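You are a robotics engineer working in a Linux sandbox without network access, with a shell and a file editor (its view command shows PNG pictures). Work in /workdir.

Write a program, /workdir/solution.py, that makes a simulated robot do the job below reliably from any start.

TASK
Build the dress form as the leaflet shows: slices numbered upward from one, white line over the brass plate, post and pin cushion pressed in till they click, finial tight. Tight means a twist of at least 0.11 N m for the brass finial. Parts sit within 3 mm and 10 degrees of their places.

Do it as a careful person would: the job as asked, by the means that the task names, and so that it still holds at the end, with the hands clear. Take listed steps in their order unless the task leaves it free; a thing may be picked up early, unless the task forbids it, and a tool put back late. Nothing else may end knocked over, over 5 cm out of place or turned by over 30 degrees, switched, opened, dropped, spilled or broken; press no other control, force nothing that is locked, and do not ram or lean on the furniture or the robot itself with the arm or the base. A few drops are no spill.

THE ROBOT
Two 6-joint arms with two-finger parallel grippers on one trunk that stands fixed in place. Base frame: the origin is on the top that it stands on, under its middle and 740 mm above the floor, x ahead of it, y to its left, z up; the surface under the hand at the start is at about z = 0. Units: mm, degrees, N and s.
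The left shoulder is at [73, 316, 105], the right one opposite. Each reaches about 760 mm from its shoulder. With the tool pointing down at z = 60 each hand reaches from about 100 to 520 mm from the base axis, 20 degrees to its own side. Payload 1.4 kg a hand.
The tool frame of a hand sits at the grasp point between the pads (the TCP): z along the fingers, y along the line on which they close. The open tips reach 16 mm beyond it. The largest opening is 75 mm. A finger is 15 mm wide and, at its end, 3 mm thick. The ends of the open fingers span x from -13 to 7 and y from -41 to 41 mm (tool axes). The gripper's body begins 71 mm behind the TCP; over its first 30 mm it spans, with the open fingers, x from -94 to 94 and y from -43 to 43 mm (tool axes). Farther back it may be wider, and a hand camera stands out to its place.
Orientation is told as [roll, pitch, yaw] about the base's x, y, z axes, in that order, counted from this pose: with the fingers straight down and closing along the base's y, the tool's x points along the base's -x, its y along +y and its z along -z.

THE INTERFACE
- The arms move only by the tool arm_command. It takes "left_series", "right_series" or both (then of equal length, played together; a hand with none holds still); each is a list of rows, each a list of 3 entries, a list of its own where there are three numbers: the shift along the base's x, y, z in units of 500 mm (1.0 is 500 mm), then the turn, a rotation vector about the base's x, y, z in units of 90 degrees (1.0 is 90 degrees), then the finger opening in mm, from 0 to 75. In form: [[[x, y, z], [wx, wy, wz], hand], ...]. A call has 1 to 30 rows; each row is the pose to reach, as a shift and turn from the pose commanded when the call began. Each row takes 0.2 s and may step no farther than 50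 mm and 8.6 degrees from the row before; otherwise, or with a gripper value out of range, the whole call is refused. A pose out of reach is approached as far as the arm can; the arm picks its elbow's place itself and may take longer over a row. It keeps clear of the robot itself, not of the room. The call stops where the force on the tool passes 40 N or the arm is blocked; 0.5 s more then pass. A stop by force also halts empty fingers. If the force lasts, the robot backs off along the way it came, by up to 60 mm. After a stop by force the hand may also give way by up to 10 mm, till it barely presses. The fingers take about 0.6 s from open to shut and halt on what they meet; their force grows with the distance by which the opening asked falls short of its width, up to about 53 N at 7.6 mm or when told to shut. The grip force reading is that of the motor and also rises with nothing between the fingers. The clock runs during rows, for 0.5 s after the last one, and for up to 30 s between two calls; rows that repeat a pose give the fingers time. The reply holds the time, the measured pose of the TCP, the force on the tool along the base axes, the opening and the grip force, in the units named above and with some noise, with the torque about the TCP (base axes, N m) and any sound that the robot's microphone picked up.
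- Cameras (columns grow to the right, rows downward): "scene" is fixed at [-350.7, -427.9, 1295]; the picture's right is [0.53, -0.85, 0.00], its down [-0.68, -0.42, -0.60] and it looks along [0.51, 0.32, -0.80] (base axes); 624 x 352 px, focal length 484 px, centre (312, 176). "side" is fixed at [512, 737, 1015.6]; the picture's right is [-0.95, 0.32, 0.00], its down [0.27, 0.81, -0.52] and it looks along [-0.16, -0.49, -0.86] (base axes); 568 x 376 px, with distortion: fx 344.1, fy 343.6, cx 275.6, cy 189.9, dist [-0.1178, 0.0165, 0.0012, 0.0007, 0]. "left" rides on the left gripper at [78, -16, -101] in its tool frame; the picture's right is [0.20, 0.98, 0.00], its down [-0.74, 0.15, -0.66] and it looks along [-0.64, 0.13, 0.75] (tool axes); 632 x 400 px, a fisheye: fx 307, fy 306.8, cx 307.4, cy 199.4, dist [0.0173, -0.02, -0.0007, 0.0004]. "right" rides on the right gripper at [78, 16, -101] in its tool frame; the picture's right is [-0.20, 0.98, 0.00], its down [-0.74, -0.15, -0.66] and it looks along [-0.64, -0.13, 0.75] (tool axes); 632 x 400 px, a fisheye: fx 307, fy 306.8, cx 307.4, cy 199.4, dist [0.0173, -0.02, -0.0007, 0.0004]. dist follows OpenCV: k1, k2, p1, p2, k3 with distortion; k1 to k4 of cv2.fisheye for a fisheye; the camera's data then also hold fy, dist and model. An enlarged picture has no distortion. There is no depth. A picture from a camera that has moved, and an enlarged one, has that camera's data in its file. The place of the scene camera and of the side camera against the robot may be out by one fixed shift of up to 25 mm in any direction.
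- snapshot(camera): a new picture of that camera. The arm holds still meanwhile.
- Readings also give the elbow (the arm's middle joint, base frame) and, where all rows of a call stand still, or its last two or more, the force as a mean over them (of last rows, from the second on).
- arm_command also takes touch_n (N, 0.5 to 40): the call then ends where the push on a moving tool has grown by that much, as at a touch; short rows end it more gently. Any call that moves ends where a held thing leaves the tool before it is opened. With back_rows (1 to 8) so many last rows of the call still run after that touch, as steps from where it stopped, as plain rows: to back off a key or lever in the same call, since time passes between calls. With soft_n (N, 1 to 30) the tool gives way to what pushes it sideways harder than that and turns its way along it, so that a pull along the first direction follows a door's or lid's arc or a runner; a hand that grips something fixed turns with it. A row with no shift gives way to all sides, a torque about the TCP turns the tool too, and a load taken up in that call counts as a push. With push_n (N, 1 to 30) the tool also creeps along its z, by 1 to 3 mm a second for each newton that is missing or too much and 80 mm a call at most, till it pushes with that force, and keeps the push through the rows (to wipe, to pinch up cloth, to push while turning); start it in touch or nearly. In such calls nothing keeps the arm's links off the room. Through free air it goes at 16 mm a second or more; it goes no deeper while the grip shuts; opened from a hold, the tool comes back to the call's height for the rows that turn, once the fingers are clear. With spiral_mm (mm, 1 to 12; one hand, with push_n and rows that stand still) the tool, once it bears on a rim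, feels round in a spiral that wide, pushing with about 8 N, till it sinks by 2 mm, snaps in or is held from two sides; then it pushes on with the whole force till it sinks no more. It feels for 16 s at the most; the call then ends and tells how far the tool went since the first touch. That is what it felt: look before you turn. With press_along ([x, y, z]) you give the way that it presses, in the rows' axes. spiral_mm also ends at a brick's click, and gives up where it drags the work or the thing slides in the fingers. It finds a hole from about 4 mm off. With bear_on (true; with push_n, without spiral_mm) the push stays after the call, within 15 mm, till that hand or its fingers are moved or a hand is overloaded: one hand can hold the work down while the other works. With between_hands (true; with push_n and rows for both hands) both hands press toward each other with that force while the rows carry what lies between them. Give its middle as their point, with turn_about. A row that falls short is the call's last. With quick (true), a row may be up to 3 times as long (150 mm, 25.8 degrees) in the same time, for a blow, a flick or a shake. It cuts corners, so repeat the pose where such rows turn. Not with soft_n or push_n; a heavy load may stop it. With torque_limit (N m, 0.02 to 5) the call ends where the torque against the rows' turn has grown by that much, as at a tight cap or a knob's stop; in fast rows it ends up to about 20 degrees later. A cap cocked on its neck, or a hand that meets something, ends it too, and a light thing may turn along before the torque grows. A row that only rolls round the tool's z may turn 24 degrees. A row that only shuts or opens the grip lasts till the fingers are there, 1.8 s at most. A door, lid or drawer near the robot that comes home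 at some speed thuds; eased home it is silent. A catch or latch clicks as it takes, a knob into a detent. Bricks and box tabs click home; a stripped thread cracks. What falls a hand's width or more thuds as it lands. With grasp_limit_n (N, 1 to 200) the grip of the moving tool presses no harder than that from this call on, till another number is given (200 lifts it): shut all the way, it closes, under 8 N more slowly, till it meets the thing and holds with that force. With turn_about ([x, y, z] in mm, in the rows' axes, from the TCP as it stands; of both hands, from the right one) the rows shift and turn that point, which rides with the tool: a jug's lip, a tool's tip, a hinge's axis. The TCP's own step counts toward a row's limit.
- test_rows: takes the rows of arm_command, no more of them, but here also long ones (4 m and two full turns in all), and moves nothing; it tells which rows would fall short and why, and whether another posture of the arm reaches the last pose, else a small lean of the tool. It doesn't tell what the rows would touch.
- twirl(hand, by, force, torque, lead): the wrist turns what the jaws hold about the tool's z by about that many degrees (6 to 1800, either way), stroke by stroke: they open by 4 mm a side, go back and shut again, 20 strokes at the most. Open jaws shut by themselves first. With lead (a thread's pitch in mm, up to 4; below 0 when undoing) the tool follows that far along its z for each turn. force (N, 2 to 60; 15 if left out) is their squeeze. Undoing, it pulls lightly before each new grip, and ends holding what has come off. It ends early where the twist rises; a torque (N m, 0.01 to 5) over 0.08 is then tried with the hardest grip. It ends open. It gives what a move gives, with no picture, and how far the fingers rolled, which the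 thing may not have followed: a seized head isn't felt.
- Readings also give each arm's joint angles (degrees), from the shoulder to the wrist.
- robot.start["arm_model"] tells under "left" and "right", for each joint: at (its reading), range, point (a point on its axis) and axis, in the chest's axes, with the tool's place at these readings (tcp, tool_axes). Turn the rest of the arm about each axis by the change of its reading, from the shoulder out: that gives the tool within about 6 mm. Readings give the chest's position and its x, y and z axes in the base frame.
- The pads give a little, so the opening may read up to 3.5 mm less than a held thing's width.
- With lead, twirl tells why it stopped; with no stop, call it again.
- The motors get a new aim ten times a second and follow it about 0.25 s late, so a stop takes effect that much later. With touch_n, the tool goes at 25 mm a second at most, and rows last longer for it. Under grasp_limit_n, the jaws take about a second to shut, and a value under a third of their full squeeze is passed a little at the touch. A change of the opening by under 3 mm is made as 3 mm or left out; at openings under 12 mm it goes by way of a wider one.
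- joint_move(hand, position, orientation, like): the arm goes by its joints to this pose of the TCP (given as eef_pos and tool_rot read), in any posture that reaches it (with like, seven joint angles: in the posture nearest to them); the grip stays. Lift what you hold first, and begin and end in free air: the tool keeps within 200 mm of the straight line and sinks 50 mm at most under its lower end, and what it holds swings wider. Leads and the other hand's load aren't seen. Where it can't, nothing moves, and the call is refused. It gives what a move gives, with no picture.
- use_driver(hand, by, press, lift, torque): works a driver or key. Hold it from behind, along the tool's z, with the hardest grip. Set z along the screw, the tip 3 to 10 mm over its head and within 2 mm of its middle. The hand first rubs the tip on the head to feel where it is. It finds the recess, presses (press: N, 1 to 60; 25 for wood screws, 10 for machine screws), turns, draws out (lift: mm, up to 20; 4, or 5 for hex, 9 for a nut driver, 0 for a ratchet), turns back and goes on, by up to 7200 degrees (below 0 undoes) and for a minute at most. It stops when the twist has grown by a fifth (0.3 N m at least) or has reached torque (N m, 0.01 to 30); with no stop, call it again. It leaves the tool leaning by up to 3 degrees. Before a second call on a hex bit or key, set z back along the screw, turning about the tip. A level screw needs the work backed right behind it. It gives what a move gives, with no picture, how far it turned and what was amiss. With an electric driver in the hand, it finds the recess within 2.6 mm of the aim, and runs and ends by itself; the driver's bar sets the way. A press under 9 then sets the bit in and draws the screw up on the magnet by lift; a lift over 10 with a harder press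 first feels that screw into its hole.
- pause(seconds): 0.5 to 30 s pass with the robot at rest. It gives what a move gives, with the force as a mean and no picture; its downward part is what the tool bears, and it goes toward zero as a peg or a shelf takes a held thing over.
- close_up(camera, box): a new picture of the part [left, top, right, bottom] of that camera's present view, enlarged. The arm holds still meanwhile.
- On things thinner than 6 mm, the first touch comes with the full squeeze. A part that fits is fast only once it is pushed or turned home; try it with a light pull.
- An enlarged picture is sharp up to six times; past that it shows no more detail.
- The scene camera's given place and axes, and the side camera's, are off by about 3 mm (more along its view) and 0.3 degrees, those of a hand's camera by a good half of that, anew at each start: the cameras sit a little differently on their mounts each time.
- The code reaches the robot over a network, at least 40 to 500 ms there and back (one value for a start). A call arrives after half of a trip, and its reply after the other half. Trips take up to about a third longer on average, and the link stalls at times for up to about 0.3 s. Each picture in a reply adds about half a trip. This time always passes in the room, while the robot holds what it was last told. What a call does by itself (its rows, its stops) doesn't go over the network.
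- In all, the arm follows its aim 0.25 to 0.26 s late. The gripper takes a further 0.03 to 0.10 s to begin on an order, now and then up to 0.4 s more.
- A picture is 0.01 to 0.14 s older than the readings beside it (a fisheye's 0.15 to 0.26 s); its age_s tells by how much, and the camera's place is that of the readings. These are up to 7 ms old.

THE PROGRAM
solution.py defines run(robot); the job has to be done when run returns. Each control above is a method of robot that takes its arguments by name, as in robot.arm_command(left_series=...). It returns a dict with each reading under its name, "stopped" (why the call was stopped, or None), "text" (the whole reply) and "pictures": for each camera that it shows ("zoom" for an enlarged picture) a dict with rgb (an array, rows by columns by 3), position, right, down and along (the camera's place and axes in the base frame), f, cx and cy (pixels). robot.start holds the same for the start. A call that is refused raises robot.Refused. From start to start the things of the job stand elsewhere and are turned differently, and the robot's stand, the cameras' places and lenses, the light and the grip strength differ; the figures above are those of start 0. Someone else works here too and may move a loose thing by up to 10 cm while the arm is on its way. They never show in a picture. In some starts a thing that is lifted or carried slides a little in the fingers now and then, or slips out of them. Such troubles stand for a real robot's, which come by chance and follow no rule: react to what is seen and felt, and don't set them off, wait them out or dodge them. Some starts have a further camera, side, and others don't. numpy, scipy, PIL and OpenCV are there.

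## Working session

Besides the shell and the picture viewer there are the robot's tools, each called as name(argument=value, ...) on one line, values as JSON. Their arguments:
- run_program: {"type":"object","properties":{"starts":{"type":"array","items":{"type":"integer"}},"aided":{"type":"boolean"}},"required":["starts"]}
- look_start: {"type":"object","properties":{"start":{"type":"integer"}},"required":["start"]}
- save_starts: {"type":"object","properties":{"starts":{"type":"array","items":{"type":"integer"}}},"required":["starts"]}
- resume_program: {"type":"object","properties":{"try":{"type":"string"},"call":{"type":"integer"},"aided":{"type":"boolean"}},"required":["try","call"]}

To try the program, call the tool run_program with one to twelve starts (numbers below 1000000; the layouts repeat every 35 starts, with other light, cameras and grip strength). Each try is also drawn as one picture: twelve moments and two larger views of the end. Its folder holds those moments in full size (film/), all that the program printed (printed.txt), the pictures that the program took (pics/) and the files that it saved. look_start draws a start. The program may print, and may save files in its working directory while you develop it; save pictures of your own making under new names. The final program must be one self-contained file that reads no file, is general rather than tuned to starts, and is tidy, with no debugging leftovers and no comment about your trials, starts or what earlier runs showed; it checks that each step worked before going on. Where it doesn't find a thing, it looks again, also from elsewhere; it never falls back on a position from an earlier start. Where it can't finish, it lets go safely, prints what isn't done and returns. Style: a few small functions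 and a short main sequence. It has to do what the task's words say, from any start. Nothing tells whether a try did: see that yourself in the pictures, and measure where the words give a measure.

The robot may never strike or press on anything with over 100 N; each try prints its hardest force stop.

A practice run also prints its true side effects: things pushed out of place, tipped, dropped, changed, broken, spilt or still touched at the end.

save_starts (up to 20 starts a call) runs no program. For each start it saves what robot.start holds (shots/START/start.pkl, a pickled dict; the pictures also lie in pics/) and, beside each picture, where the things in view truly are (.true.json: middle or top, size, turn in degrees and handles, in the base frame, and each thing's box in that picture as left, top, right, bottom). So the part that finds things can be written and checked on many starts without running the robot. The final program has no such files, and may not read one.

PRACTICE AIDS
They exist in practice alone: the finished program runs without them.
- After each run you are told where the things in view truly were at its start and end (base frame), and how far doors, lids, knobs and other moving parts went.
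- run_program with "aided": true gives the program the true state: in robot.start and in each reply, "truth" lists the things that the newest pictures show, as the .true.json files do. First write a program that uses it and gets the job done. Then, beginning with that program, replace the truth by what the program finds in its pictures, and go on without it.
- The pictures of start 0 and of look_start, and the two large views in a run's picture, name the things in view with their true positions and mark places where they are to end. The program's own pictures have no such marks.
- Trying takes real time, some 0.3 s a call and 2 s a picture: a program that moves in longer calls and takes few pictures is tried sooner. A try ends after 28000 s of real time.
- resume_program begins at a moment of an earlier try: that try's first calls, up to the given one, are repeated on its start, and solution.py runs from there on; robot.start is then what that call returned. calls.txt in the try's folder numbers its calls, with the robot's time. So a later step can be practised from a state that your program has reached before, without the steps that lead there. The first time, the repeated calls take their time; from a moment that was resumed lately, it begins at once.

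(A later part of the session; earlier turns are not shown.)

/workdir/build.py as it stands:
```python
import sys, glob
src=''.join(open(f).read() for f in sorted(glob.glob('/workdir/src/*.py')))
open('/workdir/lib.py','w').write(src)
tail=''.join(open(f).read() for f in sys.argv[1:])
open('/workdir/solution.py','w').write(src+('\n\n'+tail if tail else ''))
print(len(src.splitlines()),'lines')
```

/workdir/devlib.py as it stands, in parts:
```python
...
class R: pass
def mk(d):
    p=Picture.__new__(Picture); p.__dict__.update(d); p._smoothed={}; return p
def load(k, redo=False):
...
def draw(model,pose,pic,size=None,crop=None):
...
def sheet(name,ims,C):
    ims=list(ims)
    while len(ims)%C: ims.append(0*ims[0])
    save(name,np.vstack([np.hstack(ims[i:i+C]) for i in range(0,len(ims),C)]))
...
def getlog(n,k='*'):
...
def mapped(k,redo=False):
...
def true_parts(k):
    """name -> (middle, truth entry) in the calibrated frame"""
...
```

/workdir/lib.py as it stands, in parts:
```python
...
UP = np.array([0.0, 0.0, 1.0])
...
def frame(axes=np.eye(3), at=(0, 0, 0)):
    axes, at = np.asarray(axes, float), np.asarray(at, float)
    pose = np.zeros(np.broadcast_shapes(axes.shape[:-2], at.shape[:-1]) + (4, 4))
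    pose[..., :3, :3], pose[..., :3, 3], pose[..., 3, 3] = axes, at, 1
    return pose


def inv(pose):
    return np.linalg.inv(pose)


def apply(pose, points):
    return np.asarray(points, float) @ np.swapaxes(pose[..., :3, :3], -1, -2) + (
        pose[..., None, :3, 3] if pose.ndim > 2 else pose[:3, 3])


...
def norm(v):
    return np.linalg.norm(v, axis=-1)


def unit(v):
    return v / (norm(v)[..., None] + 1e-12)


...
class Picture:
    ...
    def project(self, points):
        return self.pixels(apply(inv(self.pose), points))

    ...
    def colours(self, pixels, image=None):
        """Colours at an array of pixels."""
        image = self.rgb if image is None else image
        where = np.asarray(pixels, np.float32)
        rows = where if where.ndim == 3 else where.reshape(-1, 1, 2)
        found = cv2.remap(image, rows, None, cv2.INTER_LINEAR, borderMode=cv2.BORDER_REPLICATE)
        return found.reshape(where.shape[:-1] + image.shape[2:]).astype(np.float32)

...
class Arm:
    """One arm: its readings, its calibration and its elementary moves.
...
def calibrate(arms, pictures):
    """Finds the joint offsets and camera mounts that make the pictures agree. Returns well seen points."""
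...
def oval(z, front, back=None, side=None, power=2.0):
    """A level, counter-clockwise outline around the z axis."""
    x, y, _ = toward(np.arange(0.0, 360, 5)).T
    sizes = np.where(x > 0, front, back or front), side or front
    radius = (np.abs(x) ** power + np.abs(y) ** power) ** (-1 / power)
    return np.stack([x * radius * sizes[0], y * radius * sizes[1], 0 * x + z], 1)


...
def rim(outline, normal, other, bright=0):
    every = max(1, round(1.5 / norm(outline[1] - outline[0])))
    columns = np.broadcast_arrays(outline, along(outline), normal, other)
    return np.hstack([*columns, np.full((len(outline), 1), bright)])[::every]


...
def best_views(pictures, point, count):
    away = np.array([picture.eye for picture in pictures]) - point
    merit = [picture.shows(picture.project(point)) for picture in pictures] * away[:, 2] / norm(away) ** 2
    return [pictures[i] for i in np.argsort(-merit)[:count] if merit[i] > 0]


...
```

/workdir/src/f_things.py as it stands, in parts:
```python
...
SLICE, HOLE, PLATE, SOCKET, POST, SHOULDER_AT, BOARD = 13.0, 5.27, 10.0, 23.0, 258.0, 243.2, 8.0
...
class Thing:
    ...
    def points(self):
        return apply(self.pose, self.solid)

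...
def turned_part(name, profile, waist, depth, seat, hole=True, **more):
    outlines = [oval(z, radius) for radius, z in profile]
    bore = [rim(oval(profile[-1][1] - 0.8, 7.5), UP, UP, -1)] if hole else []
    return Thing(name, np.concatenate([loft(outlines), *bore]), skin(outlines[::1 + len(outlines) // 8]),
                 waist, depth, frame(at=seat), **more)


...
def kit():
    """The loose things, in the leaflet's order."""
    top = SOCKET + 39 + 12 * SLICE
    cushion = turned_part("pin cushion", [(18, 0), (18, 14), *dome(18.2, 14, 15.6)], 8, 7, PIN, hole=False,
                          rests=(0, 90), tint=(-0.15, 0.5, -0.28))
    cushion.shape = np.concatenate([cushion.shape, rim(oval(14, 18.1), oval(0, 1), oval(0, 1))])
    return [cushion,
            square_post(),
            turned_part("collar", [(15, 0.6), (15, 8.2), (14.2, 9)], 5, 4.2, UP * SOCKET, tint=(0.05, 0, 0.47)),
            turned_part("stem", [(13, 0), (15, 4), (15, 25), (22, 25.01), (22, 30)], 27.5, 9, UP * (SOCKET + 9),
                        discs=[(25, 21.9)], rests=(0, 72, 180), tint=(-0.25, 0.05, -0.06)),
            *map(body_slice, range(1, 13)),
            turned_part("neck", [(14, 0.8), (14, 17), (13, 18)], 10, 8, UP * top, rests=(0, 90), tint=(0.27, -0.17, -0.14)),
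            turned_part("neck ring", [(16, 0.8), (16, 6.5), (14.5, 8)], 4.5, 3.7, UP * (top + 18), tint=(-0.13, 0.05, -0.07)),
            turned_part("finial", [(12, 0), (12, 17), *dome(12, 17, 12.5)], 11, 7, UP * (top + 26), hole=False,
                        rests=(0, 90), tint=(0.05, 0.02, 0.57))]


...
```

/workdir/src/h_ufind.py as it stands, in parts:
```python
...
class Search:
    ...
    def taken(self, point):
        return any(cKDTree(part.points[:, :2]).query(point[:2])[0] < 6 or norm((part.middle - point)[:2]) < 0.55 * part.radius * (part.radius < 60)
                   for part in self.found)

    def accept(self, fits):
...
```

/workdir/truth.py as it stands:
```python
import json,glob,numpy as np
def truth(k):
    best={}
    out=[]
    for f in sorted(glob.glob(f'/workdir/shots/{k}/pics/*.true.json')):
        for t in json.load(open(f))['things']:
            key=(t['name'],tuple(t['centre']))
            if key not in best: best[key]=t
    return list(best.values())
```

```bash
cd /workdir; cat dev/trace.py dev/guard.py dev/w0.py dev/e2.py dev/survey.py mock.py devlib.py t_f.py
```

```text
LOG = []
OUT = open("trace.txt", "w")


def trace(tag, what, **more):
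    import pickle
    np.set_printoptions(suppress=True, precision=1, linewidth=250)
    if isinstance(what, Picture):
        strip = lambda p: {**p.__dict__, "_free": None, "_smoothed": {}, "mask": np.packbits(p.free)}
        if "side" in more:
            more["side"] = strip(more["side"])
        with open("log.pkl", "ab") as f:
            pickle.dump((tag, strip(what), more), f)
        line = f"#{len(LOG)} {tag} {more.get('part')} score {more.get('score', 0):.2f}"
        LOG.append(tag)
        if "pose" in more:
            line += f" at {more['pose'][:3, 3]} lean {lean(more['pose']):.0f}"
        if "was" in more:
            line += f" moved {(more['pose'] - more['was'])[:3, 3]} {rotvec(more['pose'] @ inv(more['was']))}"
        if "target" in more:
            line += f" | {more['target'][0]} {more['target'][1][:3, 3]} {more['target'][2]:.2f}"
    elif isinstance(what, Arm):
        line = f"{tag} {what.name} t={what.reply.get('t')} {what.pose[:3, 3]} F{what.value('wrist_force')} gap {what.value('finger_gap')} " + " ".join(
            f"{k}={np.round(v, 1) if not isinstance(v, str) else v}" for k, v in more.items())
    else:
        line = f"{tag} {what} {more}"
    print(line, file=OUT, flush=True)




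class Counted:
    def __init__(self, robot, first=0):
        self._robot, self.calls, self.last = robot, first, robot.start
        self.start, self.Refused = robot.start, robot.Refused

    def __getattr__(self, name):
        def call(**k):
            reply = getattr(self._robot, name)(**k)
            self.calls += 1
            self.last = reply if "left_eef_pos" in reply else self.last
            heard = [l for l in reply.get("text", "").splitlines() if l.startswith("heard")]
            if heard or reply.get("stopped"):
                print(f"!! call {self.calls} t={reply.get('t')} {heard} {reply.get('stopped')}", file=OUT, flush=True)
            return reply
        return call


def plain(o):
    if isinstance(o, Picture):
        return ("Picture", {**o.__dict__, "_free": None, "_smoothed": {}})
    if isinstance(o, Ground):
        return ("Ground", o.heights.astype(np.float16))
    return ("raw", o)


def unplain(o):
    if o[0] == "Picture":
        p = Picture.__new__(Picture)
        p.__dict__.update(o[1])
        return p
    return Ground(o[1]) if o[0] == "Ground" else o[1]


def checkpoint(bench, name):
    import pickle, time
    robot = bench.arms[0].robot
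    robot.pause(seconds=0.5)
    state = dict(calls=robot.calls, t=robot.last.get("t"), key=list(robot.last["left_eef_pos"]) + list(robot.last["right_eef_pos"]), name=name,
                 arms=[{k: plain(v) for k, v in a.__dict__.items() if k not in ("robot", "reply", "load")} for a in bench.arms],
                 loads=[a.load and a.load.name for a in bench.arms],
                 bench={k: plain(v) for k, v in bench.__dict__.items() if isinstance(v, (Ground, float, int, np.ndarray))},
                 parts=[{k: v for k, v in p.__dict__.items() if k not in ("shape", "solid", "seat", "waist", "depth", "discs")} for p in bench.parts + [bench.base]])
    pickle.dump(state, open(f"ckpt_{robot.calls}.pkl", "wb"))
    print(f"== checkpoint call {robot.calls} t={state['t']} cpu={time.process_time():.0f} before {name}", file=OUT, flush=True)


def restored(robot):
    import pickle, glob, re
    now = robot.start
    for f in sorted(glob.glob("/workdir/runs/*/ckpt_*.pkl"), reverse=True):
        state = pickle.load(open(f, "rb"))
        if abs(state["t"] - now["t"]) < 0.3 and np.abs(np.subtract(state["key"], list(now["left_eef_pos"]) + list(now["right_eef_pos"]))).max() < 1:
            break
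    else:
        assert now["t"] < 300, "no checkpoint here"
        return None
    import os
    calls = [int(l.split()[0]) for l in open(os.path.dirname(f) + "/calls.txt") if "pause" in l and abs(float(l.split()[1]) - state["t"]) < 0.3]
    robot = Counted(robot, calls[0])
    robot.start = pickle.load(open("/workdir/shots/0/start.pkl", "rb"))
    bench = Bench(robot)
    for arm, d, load in zip(bench.arms, state["arms"], state["loads"]):
        arm.__dict__.update({k: unplain(v) for k, v in d.items()})
        arm.reply, arm.load = now, next((p for p in bench.parts if p.name == load), None)
        if arm.aim.ndim == 2:
            arm.reckon()
    bench.__dict__.update({k: unplain(v) for k, v in state["bench"].items()})
    for p, d in zip(bench.parts + [bench.base], state["parts"]):
        p.__dict__.update(d)
    print("restored", f, state["name"], file=OUT, flush=True)
    return bench


_run = run


def run(robot):
    import traceback
    try:
        _run(robot)
    except Exception as e:
        open("crash.txt", "w").write(traceback.format_exc())
        print("CRASH", repr(e)[:200])
def resumed(robot, k=0):
    import pickle, glob
    start, _ = pickle.load(open(sorted(glob.glob(f"/workdir/runs/*_start{k}/survey.pkl"))[0], "rb"))
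    now, robot.start = robot.start, start
    bench = Bench(robot)
    for arm, e in zip(bench.arms, pickle.load(open(f"/workdir/data/cal{k}.pkl", "rb"))[0]):
        arm.errors, arm.reply = e, now
        arm.reckon()
    B = flat((331.5, 130.5, 10), -1.5)
    bench.base.pose = B
    for ys in ((110, 400), (-400, -110)):
        bench.floor = bench.floor.with_solid(apply(B, box((-112, 186), ys, (-10, -2)).reshape(-1, 3)))
    X, Y, _ = np.moveaxis(apply(inv(B), np.dstack([Ground.PLACES, np.zeros(Ground.SHAPE)])), -1, 0)
    bench.fixed = Ground(np.clip(1.7 * (X - 192), 0, 300) * (abs(Y) < 212) + 900 * (X > 385) + 900 * (Y < -800) + 45 * (abs(Y) > 510))
    P = {5: (445, 570, 0, -64), 8: (382, 480, 8, 179), 4: (378, 384, 8, -1), 2: (340, 260, 8, -10), 10: (150, 184, 0, -176), 12: (460, 108, 0, 21),
         7: (138, 60, 0, 13), 3: (368, -30, 8, -1), 9: (365, -126, 8, -1), 1: (245, -78, 8, 53), 11: (258, -217, 8, 179), 6: (505, -152, 8, 160)}
    other = {"pin cushion": flat((252.5, 385, 8)), "collar": flat((585, 378, 0)), "stem": flat((596, -310, 0)), "neck": frame(rot([23, 0, 0]), (317, -276, 7.6)),
             "neck ring": flat((468, 330, 8)), "finial": flat((462, -218, 8)), "post": frame(rot([0, 0, -1.5]) @ rot([90, 0, 0]), (509, 508, 24))}
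    for part in bench.parts:
        part.pose = other[part.name] if not part.number else flat(P[part.number][:3], P[part.number][3] - 90)
    return bench


def run(robot):
    bench = restored(robot) or resumed(Counted(robot, 65))
    if not bench.cushion.mounted:
        turn_base(bench)
    for part in bench.parts[:18]:
        if not part.mounted:
            checkpoint(bench, part.name)
            mount_cushion(bench) if part is bench.cushion else mount_post(bench) if part is bench.post else mount_on_post(bench, part)
    checkpoint(bench, "end")
def run(robot):
    import pickle, time
    arms = [Arm(robot, "left"), Arm(robot, "right")]
    ground = Ground(40 + 2 * np.maximum(0, Ground.PLACES[..., 0] - 480))
    ys = [t["centre"][1] for t in robot.start["truth"]]
    middle = (min(ys) + max(ys)) / 2
    pictures = []
    for arm, other in (arms, arms[::-1]):
        poses = view_poses(arm, INNER_VIEWS) + [p for p in view_poses(arm, OUTER_VIEWS) if abs(p[1, 3] - middle) < 480]
        pictures += survey(arm, poses, robot_ground(ground, other))
    for p in pictures:
        p._free = None
    pickle.dump((robot.start, [p.__dict__ for p in pictures]), open("survey.pkl", "wb"))
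import pickle, copy, glob, numpy as np, lib
from lib import *
class Mock:
    """kinematic stand-in: tracks perfectly, blank pictures"""
    class Refused(Exception): pass
    def __init__(s,start,joints=None):
        s.start=start; s.r={k:v for k,v in start.items() if k!='pictures'}; s.calls=0; s.rows=0
        s.arms={n:Arm(s,n) for n in ('left','right')}; s.cam={n:start['pictures'][n] for n in s.arms}; s.pose={n:a.reading for n,a in s.arms.items()}
        s.width=None; s.cmd=dict(s.pose); s.rng=np.random.default_rng(0)
    def put(s,n,T,gap):
        a=s.arms[n]; u=solve_joints(T,a.foot); W=JOINT_LAG*1.1
        q=solve_joints(s.pose[n],a.foot); moved=np.abs(u-solve_joints(s.cmd[n],a.foot)).max()>1e-4; s.cmd[n]=T
        if moved: u=u+s.rng.normal(0,.07,6); q=np.clip(q,u-W,u+W)
        T=s.pose[n]=links(q,a.foot)[-1]
        s.r[n+'_eef_pos']=T[:3,3].tolist(); s.r[n+'_tool_rot']=Rotation.from_matrix(T[:3,:3]@DOWN).as_euler('xyz',degrees=True).tolist()
        s.r[n+'_joint angles']=[-a.side*q[0],q[1],0,q[2],q[3],90+a.side*q[4],a.side*q[5]]; s.r[n+'_finger_gap']=gap
    def reply(s): return {**s.r,'stopped':None,'text':'','pictures':{}}
    def arm_command(s,**k):
        s.calls+=1
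        for n in s.arms:
            rows=k.get(n+'_series')
            if rows is None: continue
            assert 1<=len(rows)<=30; s.rows+=len(rows)
            T0=s.cmd[n]; prev=T0
            for d,w,g in rows:
                T=frame(rot(np.array(w)*90)@T0[:3,:3],T0[:3,3]+np.array(d)*500)
                a,b=apart(T,prev); assert a<=50 and b<=8.6,(a,b); assert 0<=g<=75; prev=T
            s.put(n,T,g or (s.width(n) if s.width else 0))
        return s.reply()
    def pause(s,**k): return s.reply()
    def picture(s,n):
        a=s.arms[n]; C=s.pose[n]@a.given_mount
        return {**s.cam[n],'rgb':np.zeros_like(s.cam[n]['rgb']),'position':C[:3,3],'right':C[:3,0],'down':C[:3,1],'along':C[:3,2]}
    def snapshot(s,camera): return {'pictures':{camera:s.picture(camera)}}
    def close_up(s,camera,box): return {'pictures':{'zoom':s.picture(camera)}}
def fake(g,robot):
    g['fit_together']=lambda guesses,starts,play,reach:([x.pose for x in guesses],[np.full(50,.9)]*len(guesses))
    g['likely_poses']=lambda guess,step:[(1,guess,guess.pose)]
    take=g['take']; W={}
    def take2(bench,arm,part,grasp):
        W[arm.name]=float(g['width'](part,grasp)); take(bench,arm,part,grasp)
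    g['take']=take2; robot.width=lambda n:W.get(n,0)
    ph=g['press_home']; g['press_home']=lambda arm:(True)
if __name__=='__main__':
    import os
    os.makedirs('/tmp/mock',exist_ok=True); os.chdir('/tmp/mock')
    if os.path.exists('log.pkl'): os.remove('log.pkl')
    r=Mock(pickle.load(open('/workdir/shots/0/start.pkl','rb')))
    g={'__name__':'lib'}; exec(compile(open('/workdir/solution.py').read(),'solution.py','exec'),g); fake(g,r)
    g['restored']=lambda robot:None; g['checkpoint']=lambda *a:None
    g['run'](r); print('calls',r.calls)
import pickle, glob, os, numpy as np, cv2
import lib
from lib import *
from truth import truth
class R: pass
def mk(d):
    p=Picture.__new__(Picture); p.__dict__.update(d); p._smoothed={}; return p
def load(k, redo=False):
    cache=f'/workdir/data/cal{k}.pkl'
    f=sorted(glob.glob(f'/workdir/runs/*_start{k}/survey.pkl'))[0]
    start,ds=pickle.load(open(f,'rb'))
    r=R(); r.start=start
    arms=[Arm(r,'left'),Arm(r,'right')]
    if os.path.exists(cache) and not redo:
        errs,ds,points=pickle.load(open(cache,'rb'))
        for a,e in zip(arms,errs): a.errors=e
        pics=[mk(d) for d in ds]
    else:
        pics=[mk(d) for d in ds]
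        points=calibrate(arms,pics)
        for p in pics: p._free=None
        pickle.dump(([a.errors for a in arms],[p.__dict__ for p in pics],points),open(cache,'wb'))
    return arms,pics,points
def save(name,rgb):
    cv2.imwrite(f'/workdir/v/{name}.png',np.ascontiguousarray(np.clip(rgb,0,255).astype(np.uint8)[...,::-1]))
def mosaic(pics,xs,ys,z):
    P=np.stack([*np.meshgrid(xs,ys,indexing='ij'),np.full((len(xs),len(ys)),float(z))],-1)
    best=np.zeros(P.shape[:2]); img=np.zeros(P.shape,np.float32)
    for p in pics:
        px=p.project(P); d=P-p.eye
        res=p.focal[0]/norm(d)*np.abs(unit(d)[...,2])*p.shows(px)
        m=res>best; img[m]=p.colours(px)[m]; best=np.maximum(best,res)
    return img

class M:
    def __init__(s,shape,discs=()): s.shape,s.discs=shape,discs
def draw(model,pose,pic,size=None,crop=None):
    im=pic.rgb.copy(); k=1
    pts=in_sight(model.shape,apply(inv(pose),pic.eye),model.discs)[0]
    px=pic.project(apply(pose,pts))
    if crop:
        c=pic.project(apply(pose,model.shape[:,:3].mean(0))); h=max(12,crop*pic.focal[0]/norm(pose[:3,3]-pic.eye)); k=size/(2*h)
        A=np.array([[k,0,size/2-k*c[0]],[0,k,size/2-k*c[1]]]); im=cv2.warpAffine(im,A,(size,size),flags=cv2.INTER_CUBIC); px=px@A[:,:2].T+A[:,2]
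    elif size:
        k=size/im.shape[1]; im=cv2.resize(im,None,fx=k,fy=k,interpolation=cv2.INTER_AREA); px=(px+.5)*k-.5
    for u,v in px: cv2.circle(im,(int(u*16),int(v*16)),16,(0,255,255),-1,cv2.LINE_AA,4)
    return im
def sheet(name,ims,C):
    ims=list(ims)
    while len(ims)%C: ims.append(0*ims[0])
    save(name,np.vstack([np.hstack(ims[i:i+C]) for i in range(0,len(ims),C)]))
def text(im,s,row=0):
    cv2.putText(im,s,(3,13+14*row),0,.45,(255,255,0),1,cv2.LINE_AA); return im
np.set_printoptions(suppress=True,linewidth=220,precision=2)
def getlog(n,k='*'):
    f=open(glob.glob(f'/workdir/runs/{n:03d}_start{k}/log.pkl')[0],'rb'); out=[]
    def pic(d):
        p=mk(d)
        if 'mask' in d: p._free=np.unpackbits(d['mask'])[:p.rgb.shape[0]*p.rgb.shape[1]].reshape(p.rgb.shape[:2])>0
        return p
    while True:
        try: t,d,m=pickle.load(f)
        except EOFError: return out
        if 'side' in m: m['side']=pic(m['side'])
        out.append((t,pic(d),m))
KIT={p.name:p for p in kit()+[base_plate()]}
def overlay(pic,items,size=400):
    im=pic.rgb.copy(); im[~pic.free]=(im[~pic.free]*.6+[30,0,0]).astype(np.uint8)
    k=size/im.shape[1]; im=cv2.resize(im,(size,int(im.shape[0]*k)),interpolation=cv2.INTER_AREA)
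    for (model,pose),c in zip(items,[(0,255,255),(255,255,0),(255,0,255)]*20):
        px=(pic.project(apply(pose,in_sight(model.shape,apply(inv(pose),pic.eye),model.discs)[0]))+.5)*k-.5
        for u,v in px: cv2.circle(im,(int(u*16),int(v*16)),12,c,-1,cv2.LINE_AA,4)
    out=np.zeros((size,size,3),np.uint8); out[:len(im)]=im[:size]
    return out
def show(n,idx,k='*',size=400,C=4,name='a'):
    L=getlog(n,k); ims=[]
    for i in idx:
        t,p,m=L[i]; items=[(KIT[m['part']],m['pose'])] if 'pose' in m else []
        if 'target' in m: items.append((KIT[m['target'][0]],m['target'][1]))
        for q in [p]+([m['side']] if 'side' in m else []): ims.append(text(overlay(q,items,size),f"#{i} {t} {m.get('part')} {m.get('score',0):.2f}"))
    sheet(name,ims,C)
lib.trace=lambda *a,**k: print('  ',*a,k or '')
def bench_for(k):
    arms,pics,P=load(k)
    b=Bench(arms[0].robot); b.arms=arms
    return b,pics,P
def mapped(k,redo=False):
    b,pics,P=bench_for(k); f=f'/workdir/data/map{k}.pkl'
    if redo or not os.path.exists(f):
        map_table(b,pics,P); pickle.dump((b.arms[0].stand,b.centre,b.wood,b.floor.heights,b.fixed.heights),open(f,'wb'))
    else:
        L,b.centre,b.wood,fl,fx=pickle.load(open(f,'rb')); b.floor,b.fixed=Ground(fl),Ground(fx)
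        for a in b.arms: a.stand=L
        for p in pics: p.pose=L@p.pose
    return b,pics
STARTS=(0,2,4,5,7,8,9,12,13,16,17,18)
def true_parts(k):
    """name -> (middle, truth entry) in the calibrated frame"""
    s=pickle.load(open('/workdir/data/gauge.pkl','rb'))[k]; out={}
    for t in truth(k):
        c=np.array(t['centre'],float); w=(c[0]+1j*c[1])*s[0]+s[1]
        if 'slice' in t['name']:
            cands=[n for n in range(1,13) if ['blue','pink','yellow','green'][(n-1)%4] in t['name']]
            n='slice %d'%min(cands,key=lambda n: abs(np.ptp(KIT[f'slice {n}'].solid[:,1])-t['size'][0])+abs(np.ptp(KIT[f'slice {n}'].solid[:,0])-t['size'][1]))
        else: n=next((m for m in ('neck ring','collar','stem','neck','cushion','finial','post') if m in t['name']),t['name'])
        out[n]=(np.array([w.real,w.imag,c[2]]),dict(t,yaw=t['yaw']+np.degrees(np.angle(s[0]))))
    return out
def searched(k):
    b,pics=mapped(k); f=f'/tmp/search{k}.pkl'; c=b.centre
    if os.path.exists(f):
        L=pickle.load(open(f,'rb')); oh=lib.overhead; it=iter(L); lib.overhead=lambda *a:next(it); S=Search(b,pics,c,560); lib.overhead=oh
    else:
        oh=lib.overhead; L=[]; lib.overhead=lambda *a:(L.append(oh(*a)),L[-1])[1]; S=Search(b,pics,c,560); lib.overhead=oh; pickle.dump(L,open(f,'wb'))
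    return b,pics,S
from devlib import *
import time,sys
lib.trace=lambda *a,**k:None
for k in map(int,sys.argv[1:]):
    b,pics,S=searched(k); t=time.time()
    S.accept(S.base()); S.found.pop(b.base); S.take_stock(b.parts); T=true_parts(k); row=[]
    for p in b.parts:
        if p not in S.found: row.append(f'MISSING {p.name} {T.get(p.name,[None])[0]}'); continue
        if p.name in T:
            c,tt=T[p.name]; d=norm((p.points.min(0)+p.points.max(0))/2-c); dl=lean(p.pose)-tt['tilt']
            dy=wrap(heading(p.pose[:3,0])+90-tt['yaw']) if p.number else 0
            if d>4.5 or abs(dl)>6 or abs(dy)>5 or S.found[p]<.42: row.append(f'{p.name} m{S.found[p]:.2f} d{d:.0f} l{dl:.0f} y{dy:.0f}')
        elif not p.number: row.append(f'{p.name[:4]} m{S.found[p]:.2f} {(apply(inv(b.base.pose),p.middle)).round()} l{lean(p.pose):.0f}'+(f' dir{p.pose[1,2]:.0f}' if p is b.post else ''))
    print(k,f't{time.time()-t:.0f}',' | '.join(row),flush=True)
    pickle.dump({p.name:p.pose for p in b.parts+[b.base]},open(f'data/found{k}.pkl','wb'))
```

View /workdir/start0/pics/000_scene.png

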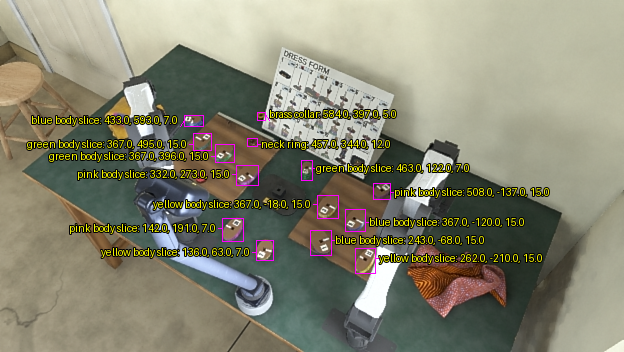

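```bash
cd /workdir; export OMP_NUM_THREADS=1 OPENBLAS_NUM_THREADS=1; cat > t_ls.py <<'E'
from devlib import *
lib.trace=lambda *a,**k:None
ims=[]
for k in (8,12):
    b,pics=mapped(k); T=true_parts(k); c,t=T['stem']; print(k,c,t)
    F=pickle.load(open(f'data/found{k}.pkl','rb')); stem=b.parts[3]
    for p in best_views(pics,c,5):
        class N: shape=np.zeros((1,13)); discs=[]
        im=draw(N,frame(at=c),p,300,40); ims.append(im)
sheet('a',ims,5)
E
python3 t_ls.py; grep -n "swing\|finial\|range" runs/029_start0/trace.txt | tail -32 | cut -c1-220; cat runs/030*/trace.txt | cut -c1-200 | tail -20
```

```text
8 [ 538.09 -121.31   17.  ] {'name': 'turned stem', 'centre': [543.0, -125.0, 17.0], 'size': [44.0, 42.0, 30.0], 'yaw': np.float64(-141.72556377398558), 'tilt': 72, 'foot_top_z': [-14.0, 48.0], 'box': [-35, 241, -23, 266]}
12 [ 533.61 -165.85   17.  ] {'name': 'turned stem', 'centre': [545.0, -160.0, 17.0], 'size': [44.0, 42.0, 30.0], 'yaw': np.float64(-51.17341619389708), 'tilt': 72, 'foot_top_z': [-14.0, 48.0], 'box': [-27, 167, -3, 198]}
33:#13 finial finial score 0.71 at [336.2 134.8 258.6] lean 0 moved [ 0.1  0.2 -0.4] [-0.  0. -0.]
34:swing left t=1751.8 [336.1 142.3 274.3] F[-1.3  2.5  1.3] gap 23.0 a=-55.4 T0=[-2.  0.  0.] T=[ 0. -6. -5.] off=[ 0.3  1.7 -0.4] motor=31.5
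35:#14 finial finial score 0.70 at [336.  134.7 258.7] lean 0 moved [-0.1 -0.1  0.1] [-0.  0.  0.]
36:swing left t=1766.1 [335.8 141.5 276.8] F[-1.5  3.3  2.4] gap 23.2 a=-55.0 T0=[1. 4. 3.] T=[-1.  4. -3.] off=[0.2 1.  2. ] motor=26.1
37:#15 finial finial score 0.71 at [336.4 134.6 258.3] lean 0 moved [ 0.3 -0.  -0.4] [-0.1  0.  -0. ]
38:swing left t=1780.5 [336.1 142.1 274. ] F[-1.7  1.9 -0.4] gap 23.4 a=-55.7 T0=[-3. -8.  2.] T=[  1. -10.   3.] off=[ 0.1  1.7 -0.3] motor=26.3
39:#16 finial finial score 0.75 at [336.3 134.9 257.9] lean 0 moved [-0.   0.3 -0.4] [-0.  0. -0.]
40:swing left t=1793.9 [336.1 141.3 273.7] F[-2.   3.2  1.3] gap 23.2 a=-55.5 T0=[-1. -5. -1.] T=[-2. -6. -1.] off=[ 0.1  0.6 -0.2] motor=25.0
41:#17 finial finial score 0.68 at [336.4 134.8 257.7] lean 0 moved [ 0.1 -0.1 -0.2] [-0.  0. -0.]
42:swing left t=1807.3 [335.7 142.  275.3] F[-1.4  2.2  1.3] gap 23.0 a=-55.4 T0=[-2. -1.  2.] T=[ 3. -1.  1.] off=[-0.4  1.4  1.5] motor=31.3
43:#18 finial finial score 0.76 at [336.7 134.7 257.2] lean 0 moved [ 0.3 -0.2 -0.4] [-0.1  0.  -0. ]
44:swing left t=1822.8 [336.1 142.7 273.9] F[-0.5  3.9  2.8] gap 23.0 a=-55.1 T0=[-1. -2. -3.] T=[2. 2. 1.] off=[-0.2  2.2  0.6] motor=31.3
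45:#19 finial finial score 0.73 at [336.8 134.6 256.9] lean 0 moved [ 0.1 -0.1 -0.3] [-0.1  0.  -0. ]
46:swing left t=1836.5 [336.1 141.8 273.8] F[-1.5  2.   1.2] gap 23.0 a=-55.4 T0=[ 1.  1. -3.] T=[-1.  5.  3.] off=[-0.3  1.4  0.7] motor=25.9
47:#20 finial finial score 0.77 at [336.7 134.6 256.7] lean 0 moved [-0.   0.1 -0.2] [-0.   0.1  0. ]
48:swing left t=1850.9 [336.6 142.1 273.1] F[-2.1  1.8  1.2] gap 22.7 a=-55.7 T0=[-1.  4. -1.] T=[  0. -12.   1.] off=[0.2 1.7 0.2] motor=26.3
49:#21 finial finial score 0.75 at [336.8 134.6 256.4] lean 0 moved [ 0.1  0.  -0.3] [-0.  0.  0.]
50:swing left t=1866.2 [336.3 142.4 273.8] F[-1.6  2.9  2. ] gap 22.9 a=-54.9 T0=[-6.  3.  1.] T=[ 1.  2. -3.] off=[-0.1  2.   1.3] motor=26.3
51:#22 finial finial score 0.77 at [337.  134.7 255.9] lean 0 moved [ 0.2  0.1 -0.6] [-0.1  0.  -0. ]
52:swing left t=1880.6 [336.3 142.1 272.9] F[0.2 2.1 1.6] gap 22.9 a=-55.1 T0=[ 1. -2.  3.] T=[ 5. 10.  1.] off=[-0.3  1.6  1. ] motor=31.3
53:#23 finial finial score 0.76 at [337.3 134.8 255.8] lean 0 moved [ 0.3  0.  -0.1] [-0.1  0.  -0. ]
54:swing left t=1895.2 [337.1 142.2 271.6] F[-2.   2.4  0.3] gap 22.7 a=-55.7 T0=[3. 2. 0.] T=[ -4. -11.  -3.] off=[ 0.2  1.6 -0.3] motor=31.7
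55:#24 finial finial score 0.75 at [337.6 134.7 255.4] lean 0 moved [ 0.3 -0.1 -0.4] [-0.  0. -0.]
56:swing left t=1909.8 [336.5 141.9 272.1] F[-1.8  1.8  1.6] gap 23.0 a=-55.4 T0=[ 4.  4. -1.] T=[9. 9. 3.] off=[-0.7  1.4  0.6] motor=25.8
58:#25 finial finial score 0.76 at [337.4 134.7 255.1] lean 0 moved [-0.2 -0.  -0.3] [-0.  0. -0.]
59:swing left t=1926.0 [336.9 141.  271.9] F[-1.3  1.7  0.5] gap 23.0 a=-55.8 T0=[-4. -6. -1.] T=[-4.  0. -3.] off=[-0.2  0.5  0.7] motor=30.7
60:#26 finial finial score 0.68 at [337.6 134.6 254.7] lean 0 moved [ 0.2 -0.1 -0.4] [-0.  0. -0.]
61:swing left t=1942.7 [337.4 141.3 272.1] F[-1.5  2.3  1.1] gap 22.9 a=-54.9 T0=[ 4.  0. -2.] T=[ -2. -12.   1.] off=[0.2 1.  1.3] motor=30.8
62:#27 finial finial score 0.78 at [337.5 134.4 254.7] lean 0 moved [-0.2 -0.2 -0. ] [-0.  0. -0.]
63:swing left t=1957.7 [337.  141.9 271.2] F[-2.1  1.3  0.5] gap 23.4 a=-55.1 T0=[-2. -8.  4.] T=[ 8. -1.  4.] off=[-0.1  1.8  0.4] motor=26.2
64:#28 finial finial score 0.73 at [337.7 134.6 253.8] lean 0 moved [ 0.3  0.2 -0.9] [-0.  0. -0.]
66:swing left t=1971.2 [332.7 136.3 271.1] F[-0.3  0.8 -0.4] gap 22.7 a=29.5 T0=[5. 5. 5.] T=[  0.   3. -21.] off=[0.8 1.6 1.2] motor=29.0
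restored /workdir/runs/029_start0/ckpt_1430.pkl tight
ramp 1.5 force 30: 0.1/11 0.6/-13 2.3/-22 3.8/-17 5.2/-14 6.9/-17 8.1/-13 9.8/-13 11.6/-13 12.6/-8 14.5/-5 16.2/-6 17.5/-13 19.1/-4 20.7/-3 22.3/-5
ramp -2 force 30: 25.1/-4 23.6/7 21.9/6 19.7/13 17.8/6 15.7/14 14.0/15 11.7/8 9.6/11 7.9/13 5.8/16 4.0/20 2.0/14 0.0/16 -2.0/23 -4.0/16 -6.2/21 -8.1/26 -10.4/24 -11.9/20 -14.2/26 -16.2/21 -18.0/22 -20
ramp -2 force 200: 25.6/11 24.1/22 22.4/32 20.8/24 19.3/32 17.5/30 15.6/28 13.7/22 12.1/34 10.1/41 8.5/33 6.8/40 5.0/40 3.3/39 1.1/37 -0.7/43
```

View /workdir/v/a.png

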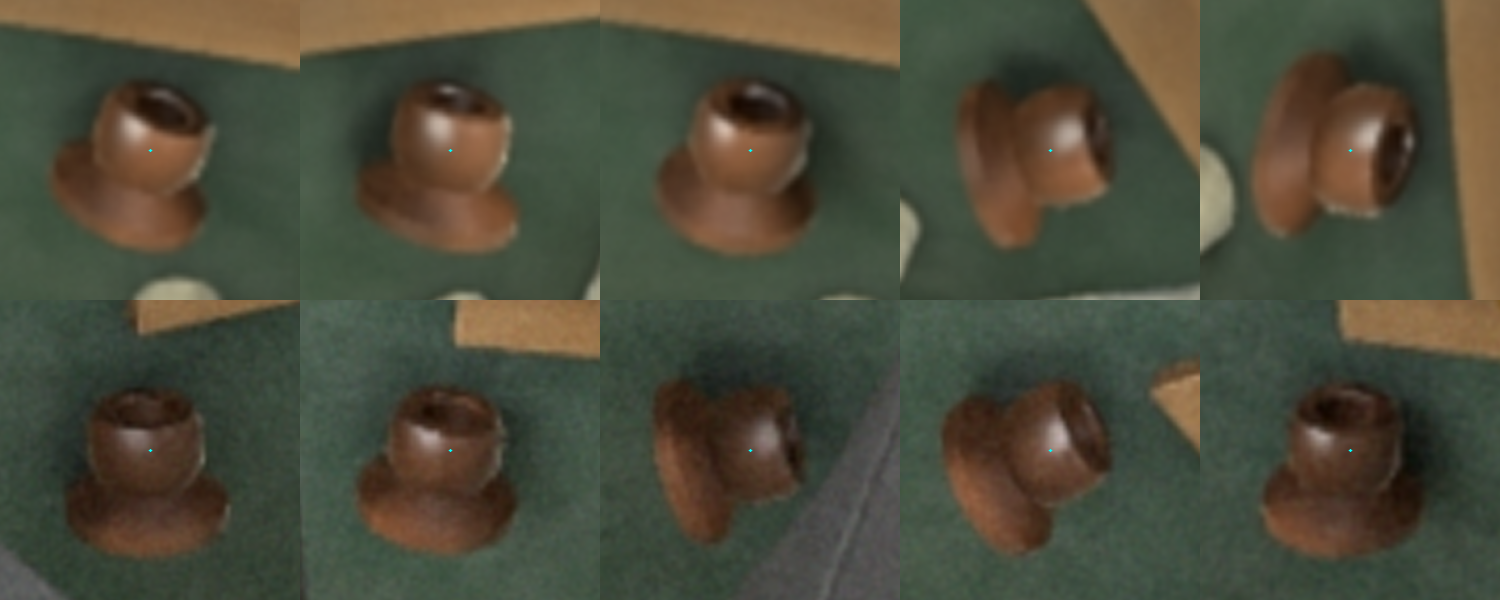

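```bash
cd /workdir; export OMP_NUM_THREADS=1 OPENBLAS_NUM_THREADS=1; cat > t_ls2.py <<'E'
from devlib import *
L=getlog(15); ims=[]
for i,(t,p,m) in enumerate(L):
    if m.get('part')=='stem': print(i,t,m.get('score'))
def section(p,pose,size=600):
    eye=apply(inv(pose),p.eye); a=unit(np.cross(UP,eye)); 
    xs=np.linspace(-30,30,size); zs=np.linspace(45,-15,size)
    P=a*xs[None,:,None]+UP*zs[:,None,None]
    im=np.clip(p.colours(p.project(apply(pose,P)))*1.5,0,255).astype(np.uint8)
    for v in range(-30,31,5): im[::6,min(size-1,int((v+30)*10))]=255
    for v in range(-15,46,5): im[min(size-1,int((45-v)*10)),::6]=255 if v else (255,0,0)
    print(np.degrees(np.arcsin(unit(eye-15*UP)[2])),norm(eye))
    return im
for i,(t,p,m) in enumerate(L):
    if m.get('part')=='stem' and t in('held','align'): ims.append(section(p,m['pose']))
sheet('a',[ims[0],ims[-1]],2)
E
python3 t_ls2.py
```

```text
22 look 0.6991372072541391
23 held 0.759695489508954
24 held 0.7603101775922031
25 look 0.6728320285876294
26 look 0.7581877303407634
27 held 0.6397591301283835
28 held 0.6974995419689645
29 align 0.6312092385886874
30 seat 0.0
33.82575432467237 151.59665067883435
33.81764174919295 151.41877985391108
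19.344511330549214 145.81843677108193
19.354258601278676 146.32063150327045
19.357907072479243 146.44144582469835
```

View /workdir/v/a.png

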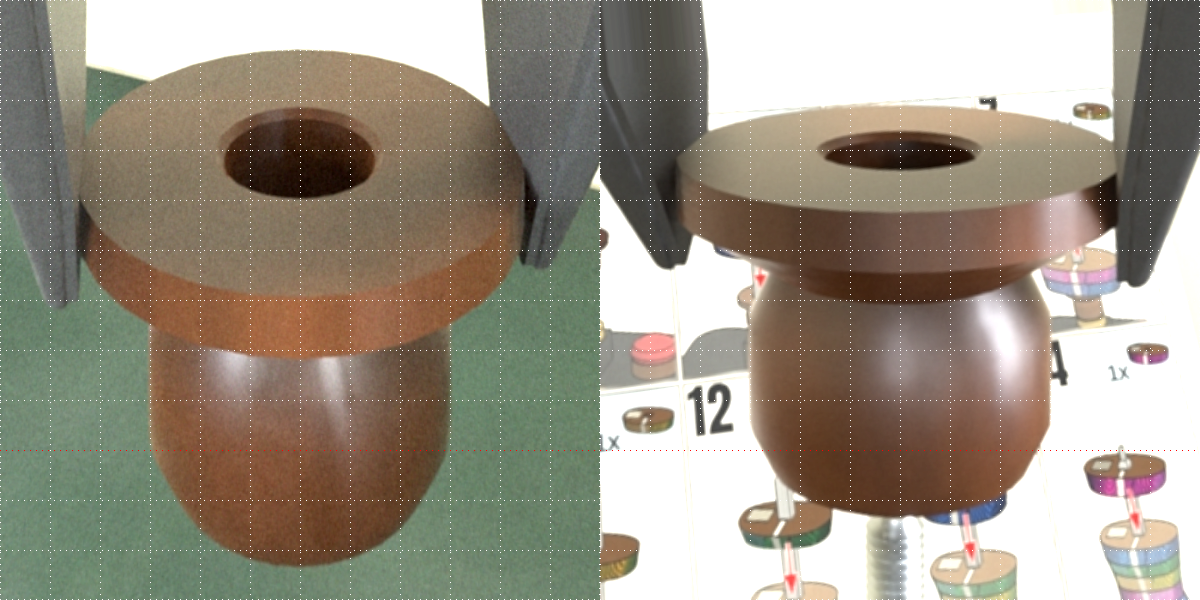

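```bash
cd /workdir; export OMP_NUM_THREADS=1 OPENBLAS_NUM_THREADS=1; python3 - <<'E'
import re
p='src/f_things.py'; s=open(p).read()
s=s.replace('''    bore = [rim(oval(profile[-1][1] - 0.8, 7.5), UP, UP, -1)] if hole else []
''','''    bore = [rim(oval(profile[-1][1] - 0.8, 7.5), UP, UP, -1), rim(oval(0.8, 7.5), -UP, -UP)] if hole else []
''')
s=s.replace('''[(13, 0), (15, 4), (15, 25), (22, 25.01), (22, 30)], 27.5, 9, UP * (SOCKET + 9),
                        discs=[(25, 21.9)],''','''[(13, 0), (15, 4), (15, 12), (14, 16), (11.5, 19), (22, 25), (22, 30)], 27.5, 9, UP * (SOCKET + 9),
                        discs=[(25, 21.9), (12, 14.7), (4, 14.7)],''')
open(p,'w').write(s)
p='src/h_ufind.py'; s=open(p).read()
s=s.replace('''        return any(cKDTree(part.points[:, :2]).query(point[:2])[0] < 6 or norm((part.middle - point)[:2]) < 0.55 * part.radius * (part.radius < 60)
                   for part in self.found)
''','''        return any(norm((part.points - point)[:, :2]).min() < 6 or norm((part.middle - point)[:2]) < 0.55 * part.radius
                   for part in self.found if part.radius < 60)
''')
open(p,'w').write(s)
E
sed -i '/import cKDTree/d' src/a_geom.py; python3 build.py
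cat > t_in.py <<'E'
from devlib import *
import sys,time
lib.trace=lambda *a,**k:None
for k in map(int,sys.argv[1:]):
    b,_=mapped(k); c=b.centre
    f=sorted(glob.glob(f'/workdir/runs/*_start{k}/survey.pkl'))[0]; start,ds=pickle.load(open(f,'rb')); r=R(); r.start=start
    arms=[Arm(r,'left'),Arm(r,'right')]; pics=[mk(d) for d in ds]
    pics=[p for h in ('left','right') for p in [q for q in pics if q.hand==h][:13]]
    t=time.time(); P=calibrate(arms,pics); high=P[(P[:,2]>50)]
    print(k,len(ds),c.round(),'t',round(time.time()-t),len(P),len(high),np.percentile(high[:,1],[2,50,98]).round(),[np.abs(a.errors-a2.errors).max().round(1) for a,a2 in zip(arms,b.arms)],flush=True)
E
(python3 t_in.py 0 2 4 5 7 8 9 12 13 16 17 18 > /tmp/o1 &  python3 t_f.py 0 2 4 5 7 8 9 12 13 16 17 18 > /tmp/o2; wait); cat /tmp/o1 /tmp/o2
```

```text
1945 lines
0 32 [366. 129.   0.] t 11 953 448 [-58. 121. 321.] [np.float64(0.3), np.float64(0.1)]
2 31 [355. 138.   0.] t 10 865 410 [-45. 150. 332.] [np.float64(0.2), np.float64(0.2)]
4 31 [349. 135.   0.] t 10 720 323 [-64. 129. 316.] [np.float64(0.3), np.float64(0.3)]
5 34 [372. 436.   0.] t 7 823 226 [-202.  337.  600.] [np.float64(0.8), np.float64(0.4)]
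7 34 [376. 435.   0.] t 6 836 238 [-242.  297.  518.] [np.float64(0.2), np.float64(0.2)]
8 33 [357. 142.   0.] t 10 917 415 [-16. 170. 360.] [np.float64(0.3), np.float64(0.3)]
9 32 [ 358. -159.    0.] t 9 780 404 [-317. -138.   58.] [np.float64(0.2), np.float64(0.3)]
12 33 [360. 235.   0.] t 9 986 384 [-391.  179.  393.] [np.float64(0.4), np.float64(0.4)]
13 34 [363. 331.   0.] t 8 1015 366 [-335.  224.  427.] [np.float64(0.3), np.float64(0.2)]
16 34 [354. 439.   0.] t 7 664 183 [-191.  332.  577.] [np.float64(0.4), np.float64(0.3)]
17 34 [367. 444.   0.] t 7 574 205 [-180.  341.  585.] [np.float64(0.5), np.float64(0.5)]
18 34 [340. 350.   0.] t 9 836 245 [-311.  260.  489.] [np.float64(0.5), np.float64(0.5)]
0 t32 pin  m0.67 [-90. 251.  15.] l2 | post m0.56 [166. 257.  15.] l90 dir-1 | slice 9 m0.41 d1 l1 y0 | neck m0.40 d1 l2 y0 | fini m0.45 [ 146. -342.   14.] l1
2 t44 MISSING pin cushion None | post m0.61 [171. 266.  16.] l90 dir1 | slice 1 m0.81 d5 l1 y-1 | slice 9 m0.41 d1 l1 y-1 | neck m0.40 d3 l-2 y0 | fini m0.42 [ 139. -345.   14.] l0
4 t24 pin  m0.57 [ 13. 424.   6.] l2 | post m0.60 [169. 255.  16.] l90 dir-1 | fini m0.64 [ 142. -344.   14.] l0
5 t30 MISSING pin cushion None | post m0.47 [163. 260.  14.] l90 dir-1 | collar m0.39 d2 l1 y0 | neck m0.37 d1 l1 y0 | fini m0.49 [ 151. -341.   13.] l1
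7 t24 pin  m0.76 [116. 345.  13.] l2 | post m0.68 [169. 255.  15.] l90 dir-1 | MISSING neck ring [468.01 857.2    4.  ] | fini m0.78 [ 141. -345.   14.] l1
8 t43 pin  m0.71 [-83. 262.  15.] l2 | post m0.61 [170. 254.  16.] l90 dir-1 | collar m0.55 d5 l1 y0 | MISSING stem [ 538.09 -121.31   17.  ] | neck m0.35 d177 l90 y0 | neck ring m0.53 d5 l0 y0 | fini m0.49 [ 140. -345.   13.] l0
9 t26 pin  m0.76 [-239.  318.    7.] l2 | post m0.65 [171. 254.  15.] l90 dir-1 | fini m0.55 [ 139. -346.   13.] l1
12 t55 pin  m0.66 [  9. 455.   6.] l3 | post m0.54 [165. 268.  16.] l89 dir1 | stem m0.35 d12 l22 y0 | fini m0.66 [ 146. -343.   14.] l1
13 t23 pin  m0.43 [-165.  391.    6.] l2 | post m0.38 [163. 266.  14.] l90 dir-1 | collar m0.35 d2 l0 y0 | slice 6 m0.68 d3 l-7 y-4 | slice 10 m0.49 d5 l1 y2 | slice 12 m0.41 d2 l1 y-2 | fini m0.51 [ 153. -339.   14.] l1
16 t24 pin  m0.65 [154. 436.   5.] l2 | post m0.63 [166. 257.  15.] l90 dir-1 | fini m0.61 [ 145. -344.   13.] l0
17 t24 pin  m0.53 [ 12. 451.   6.] l1 | post m0.62 d12 l0 y0 | fini m0.70 [ 140. -344.   14.] l1
18 t23 pin  m0.71 [-107.  150.   14.] l1 | post m0.61 [170. 254.  15.] l90 dir-1 | fini m0.53 [ 141. -344.   13.] l0
```

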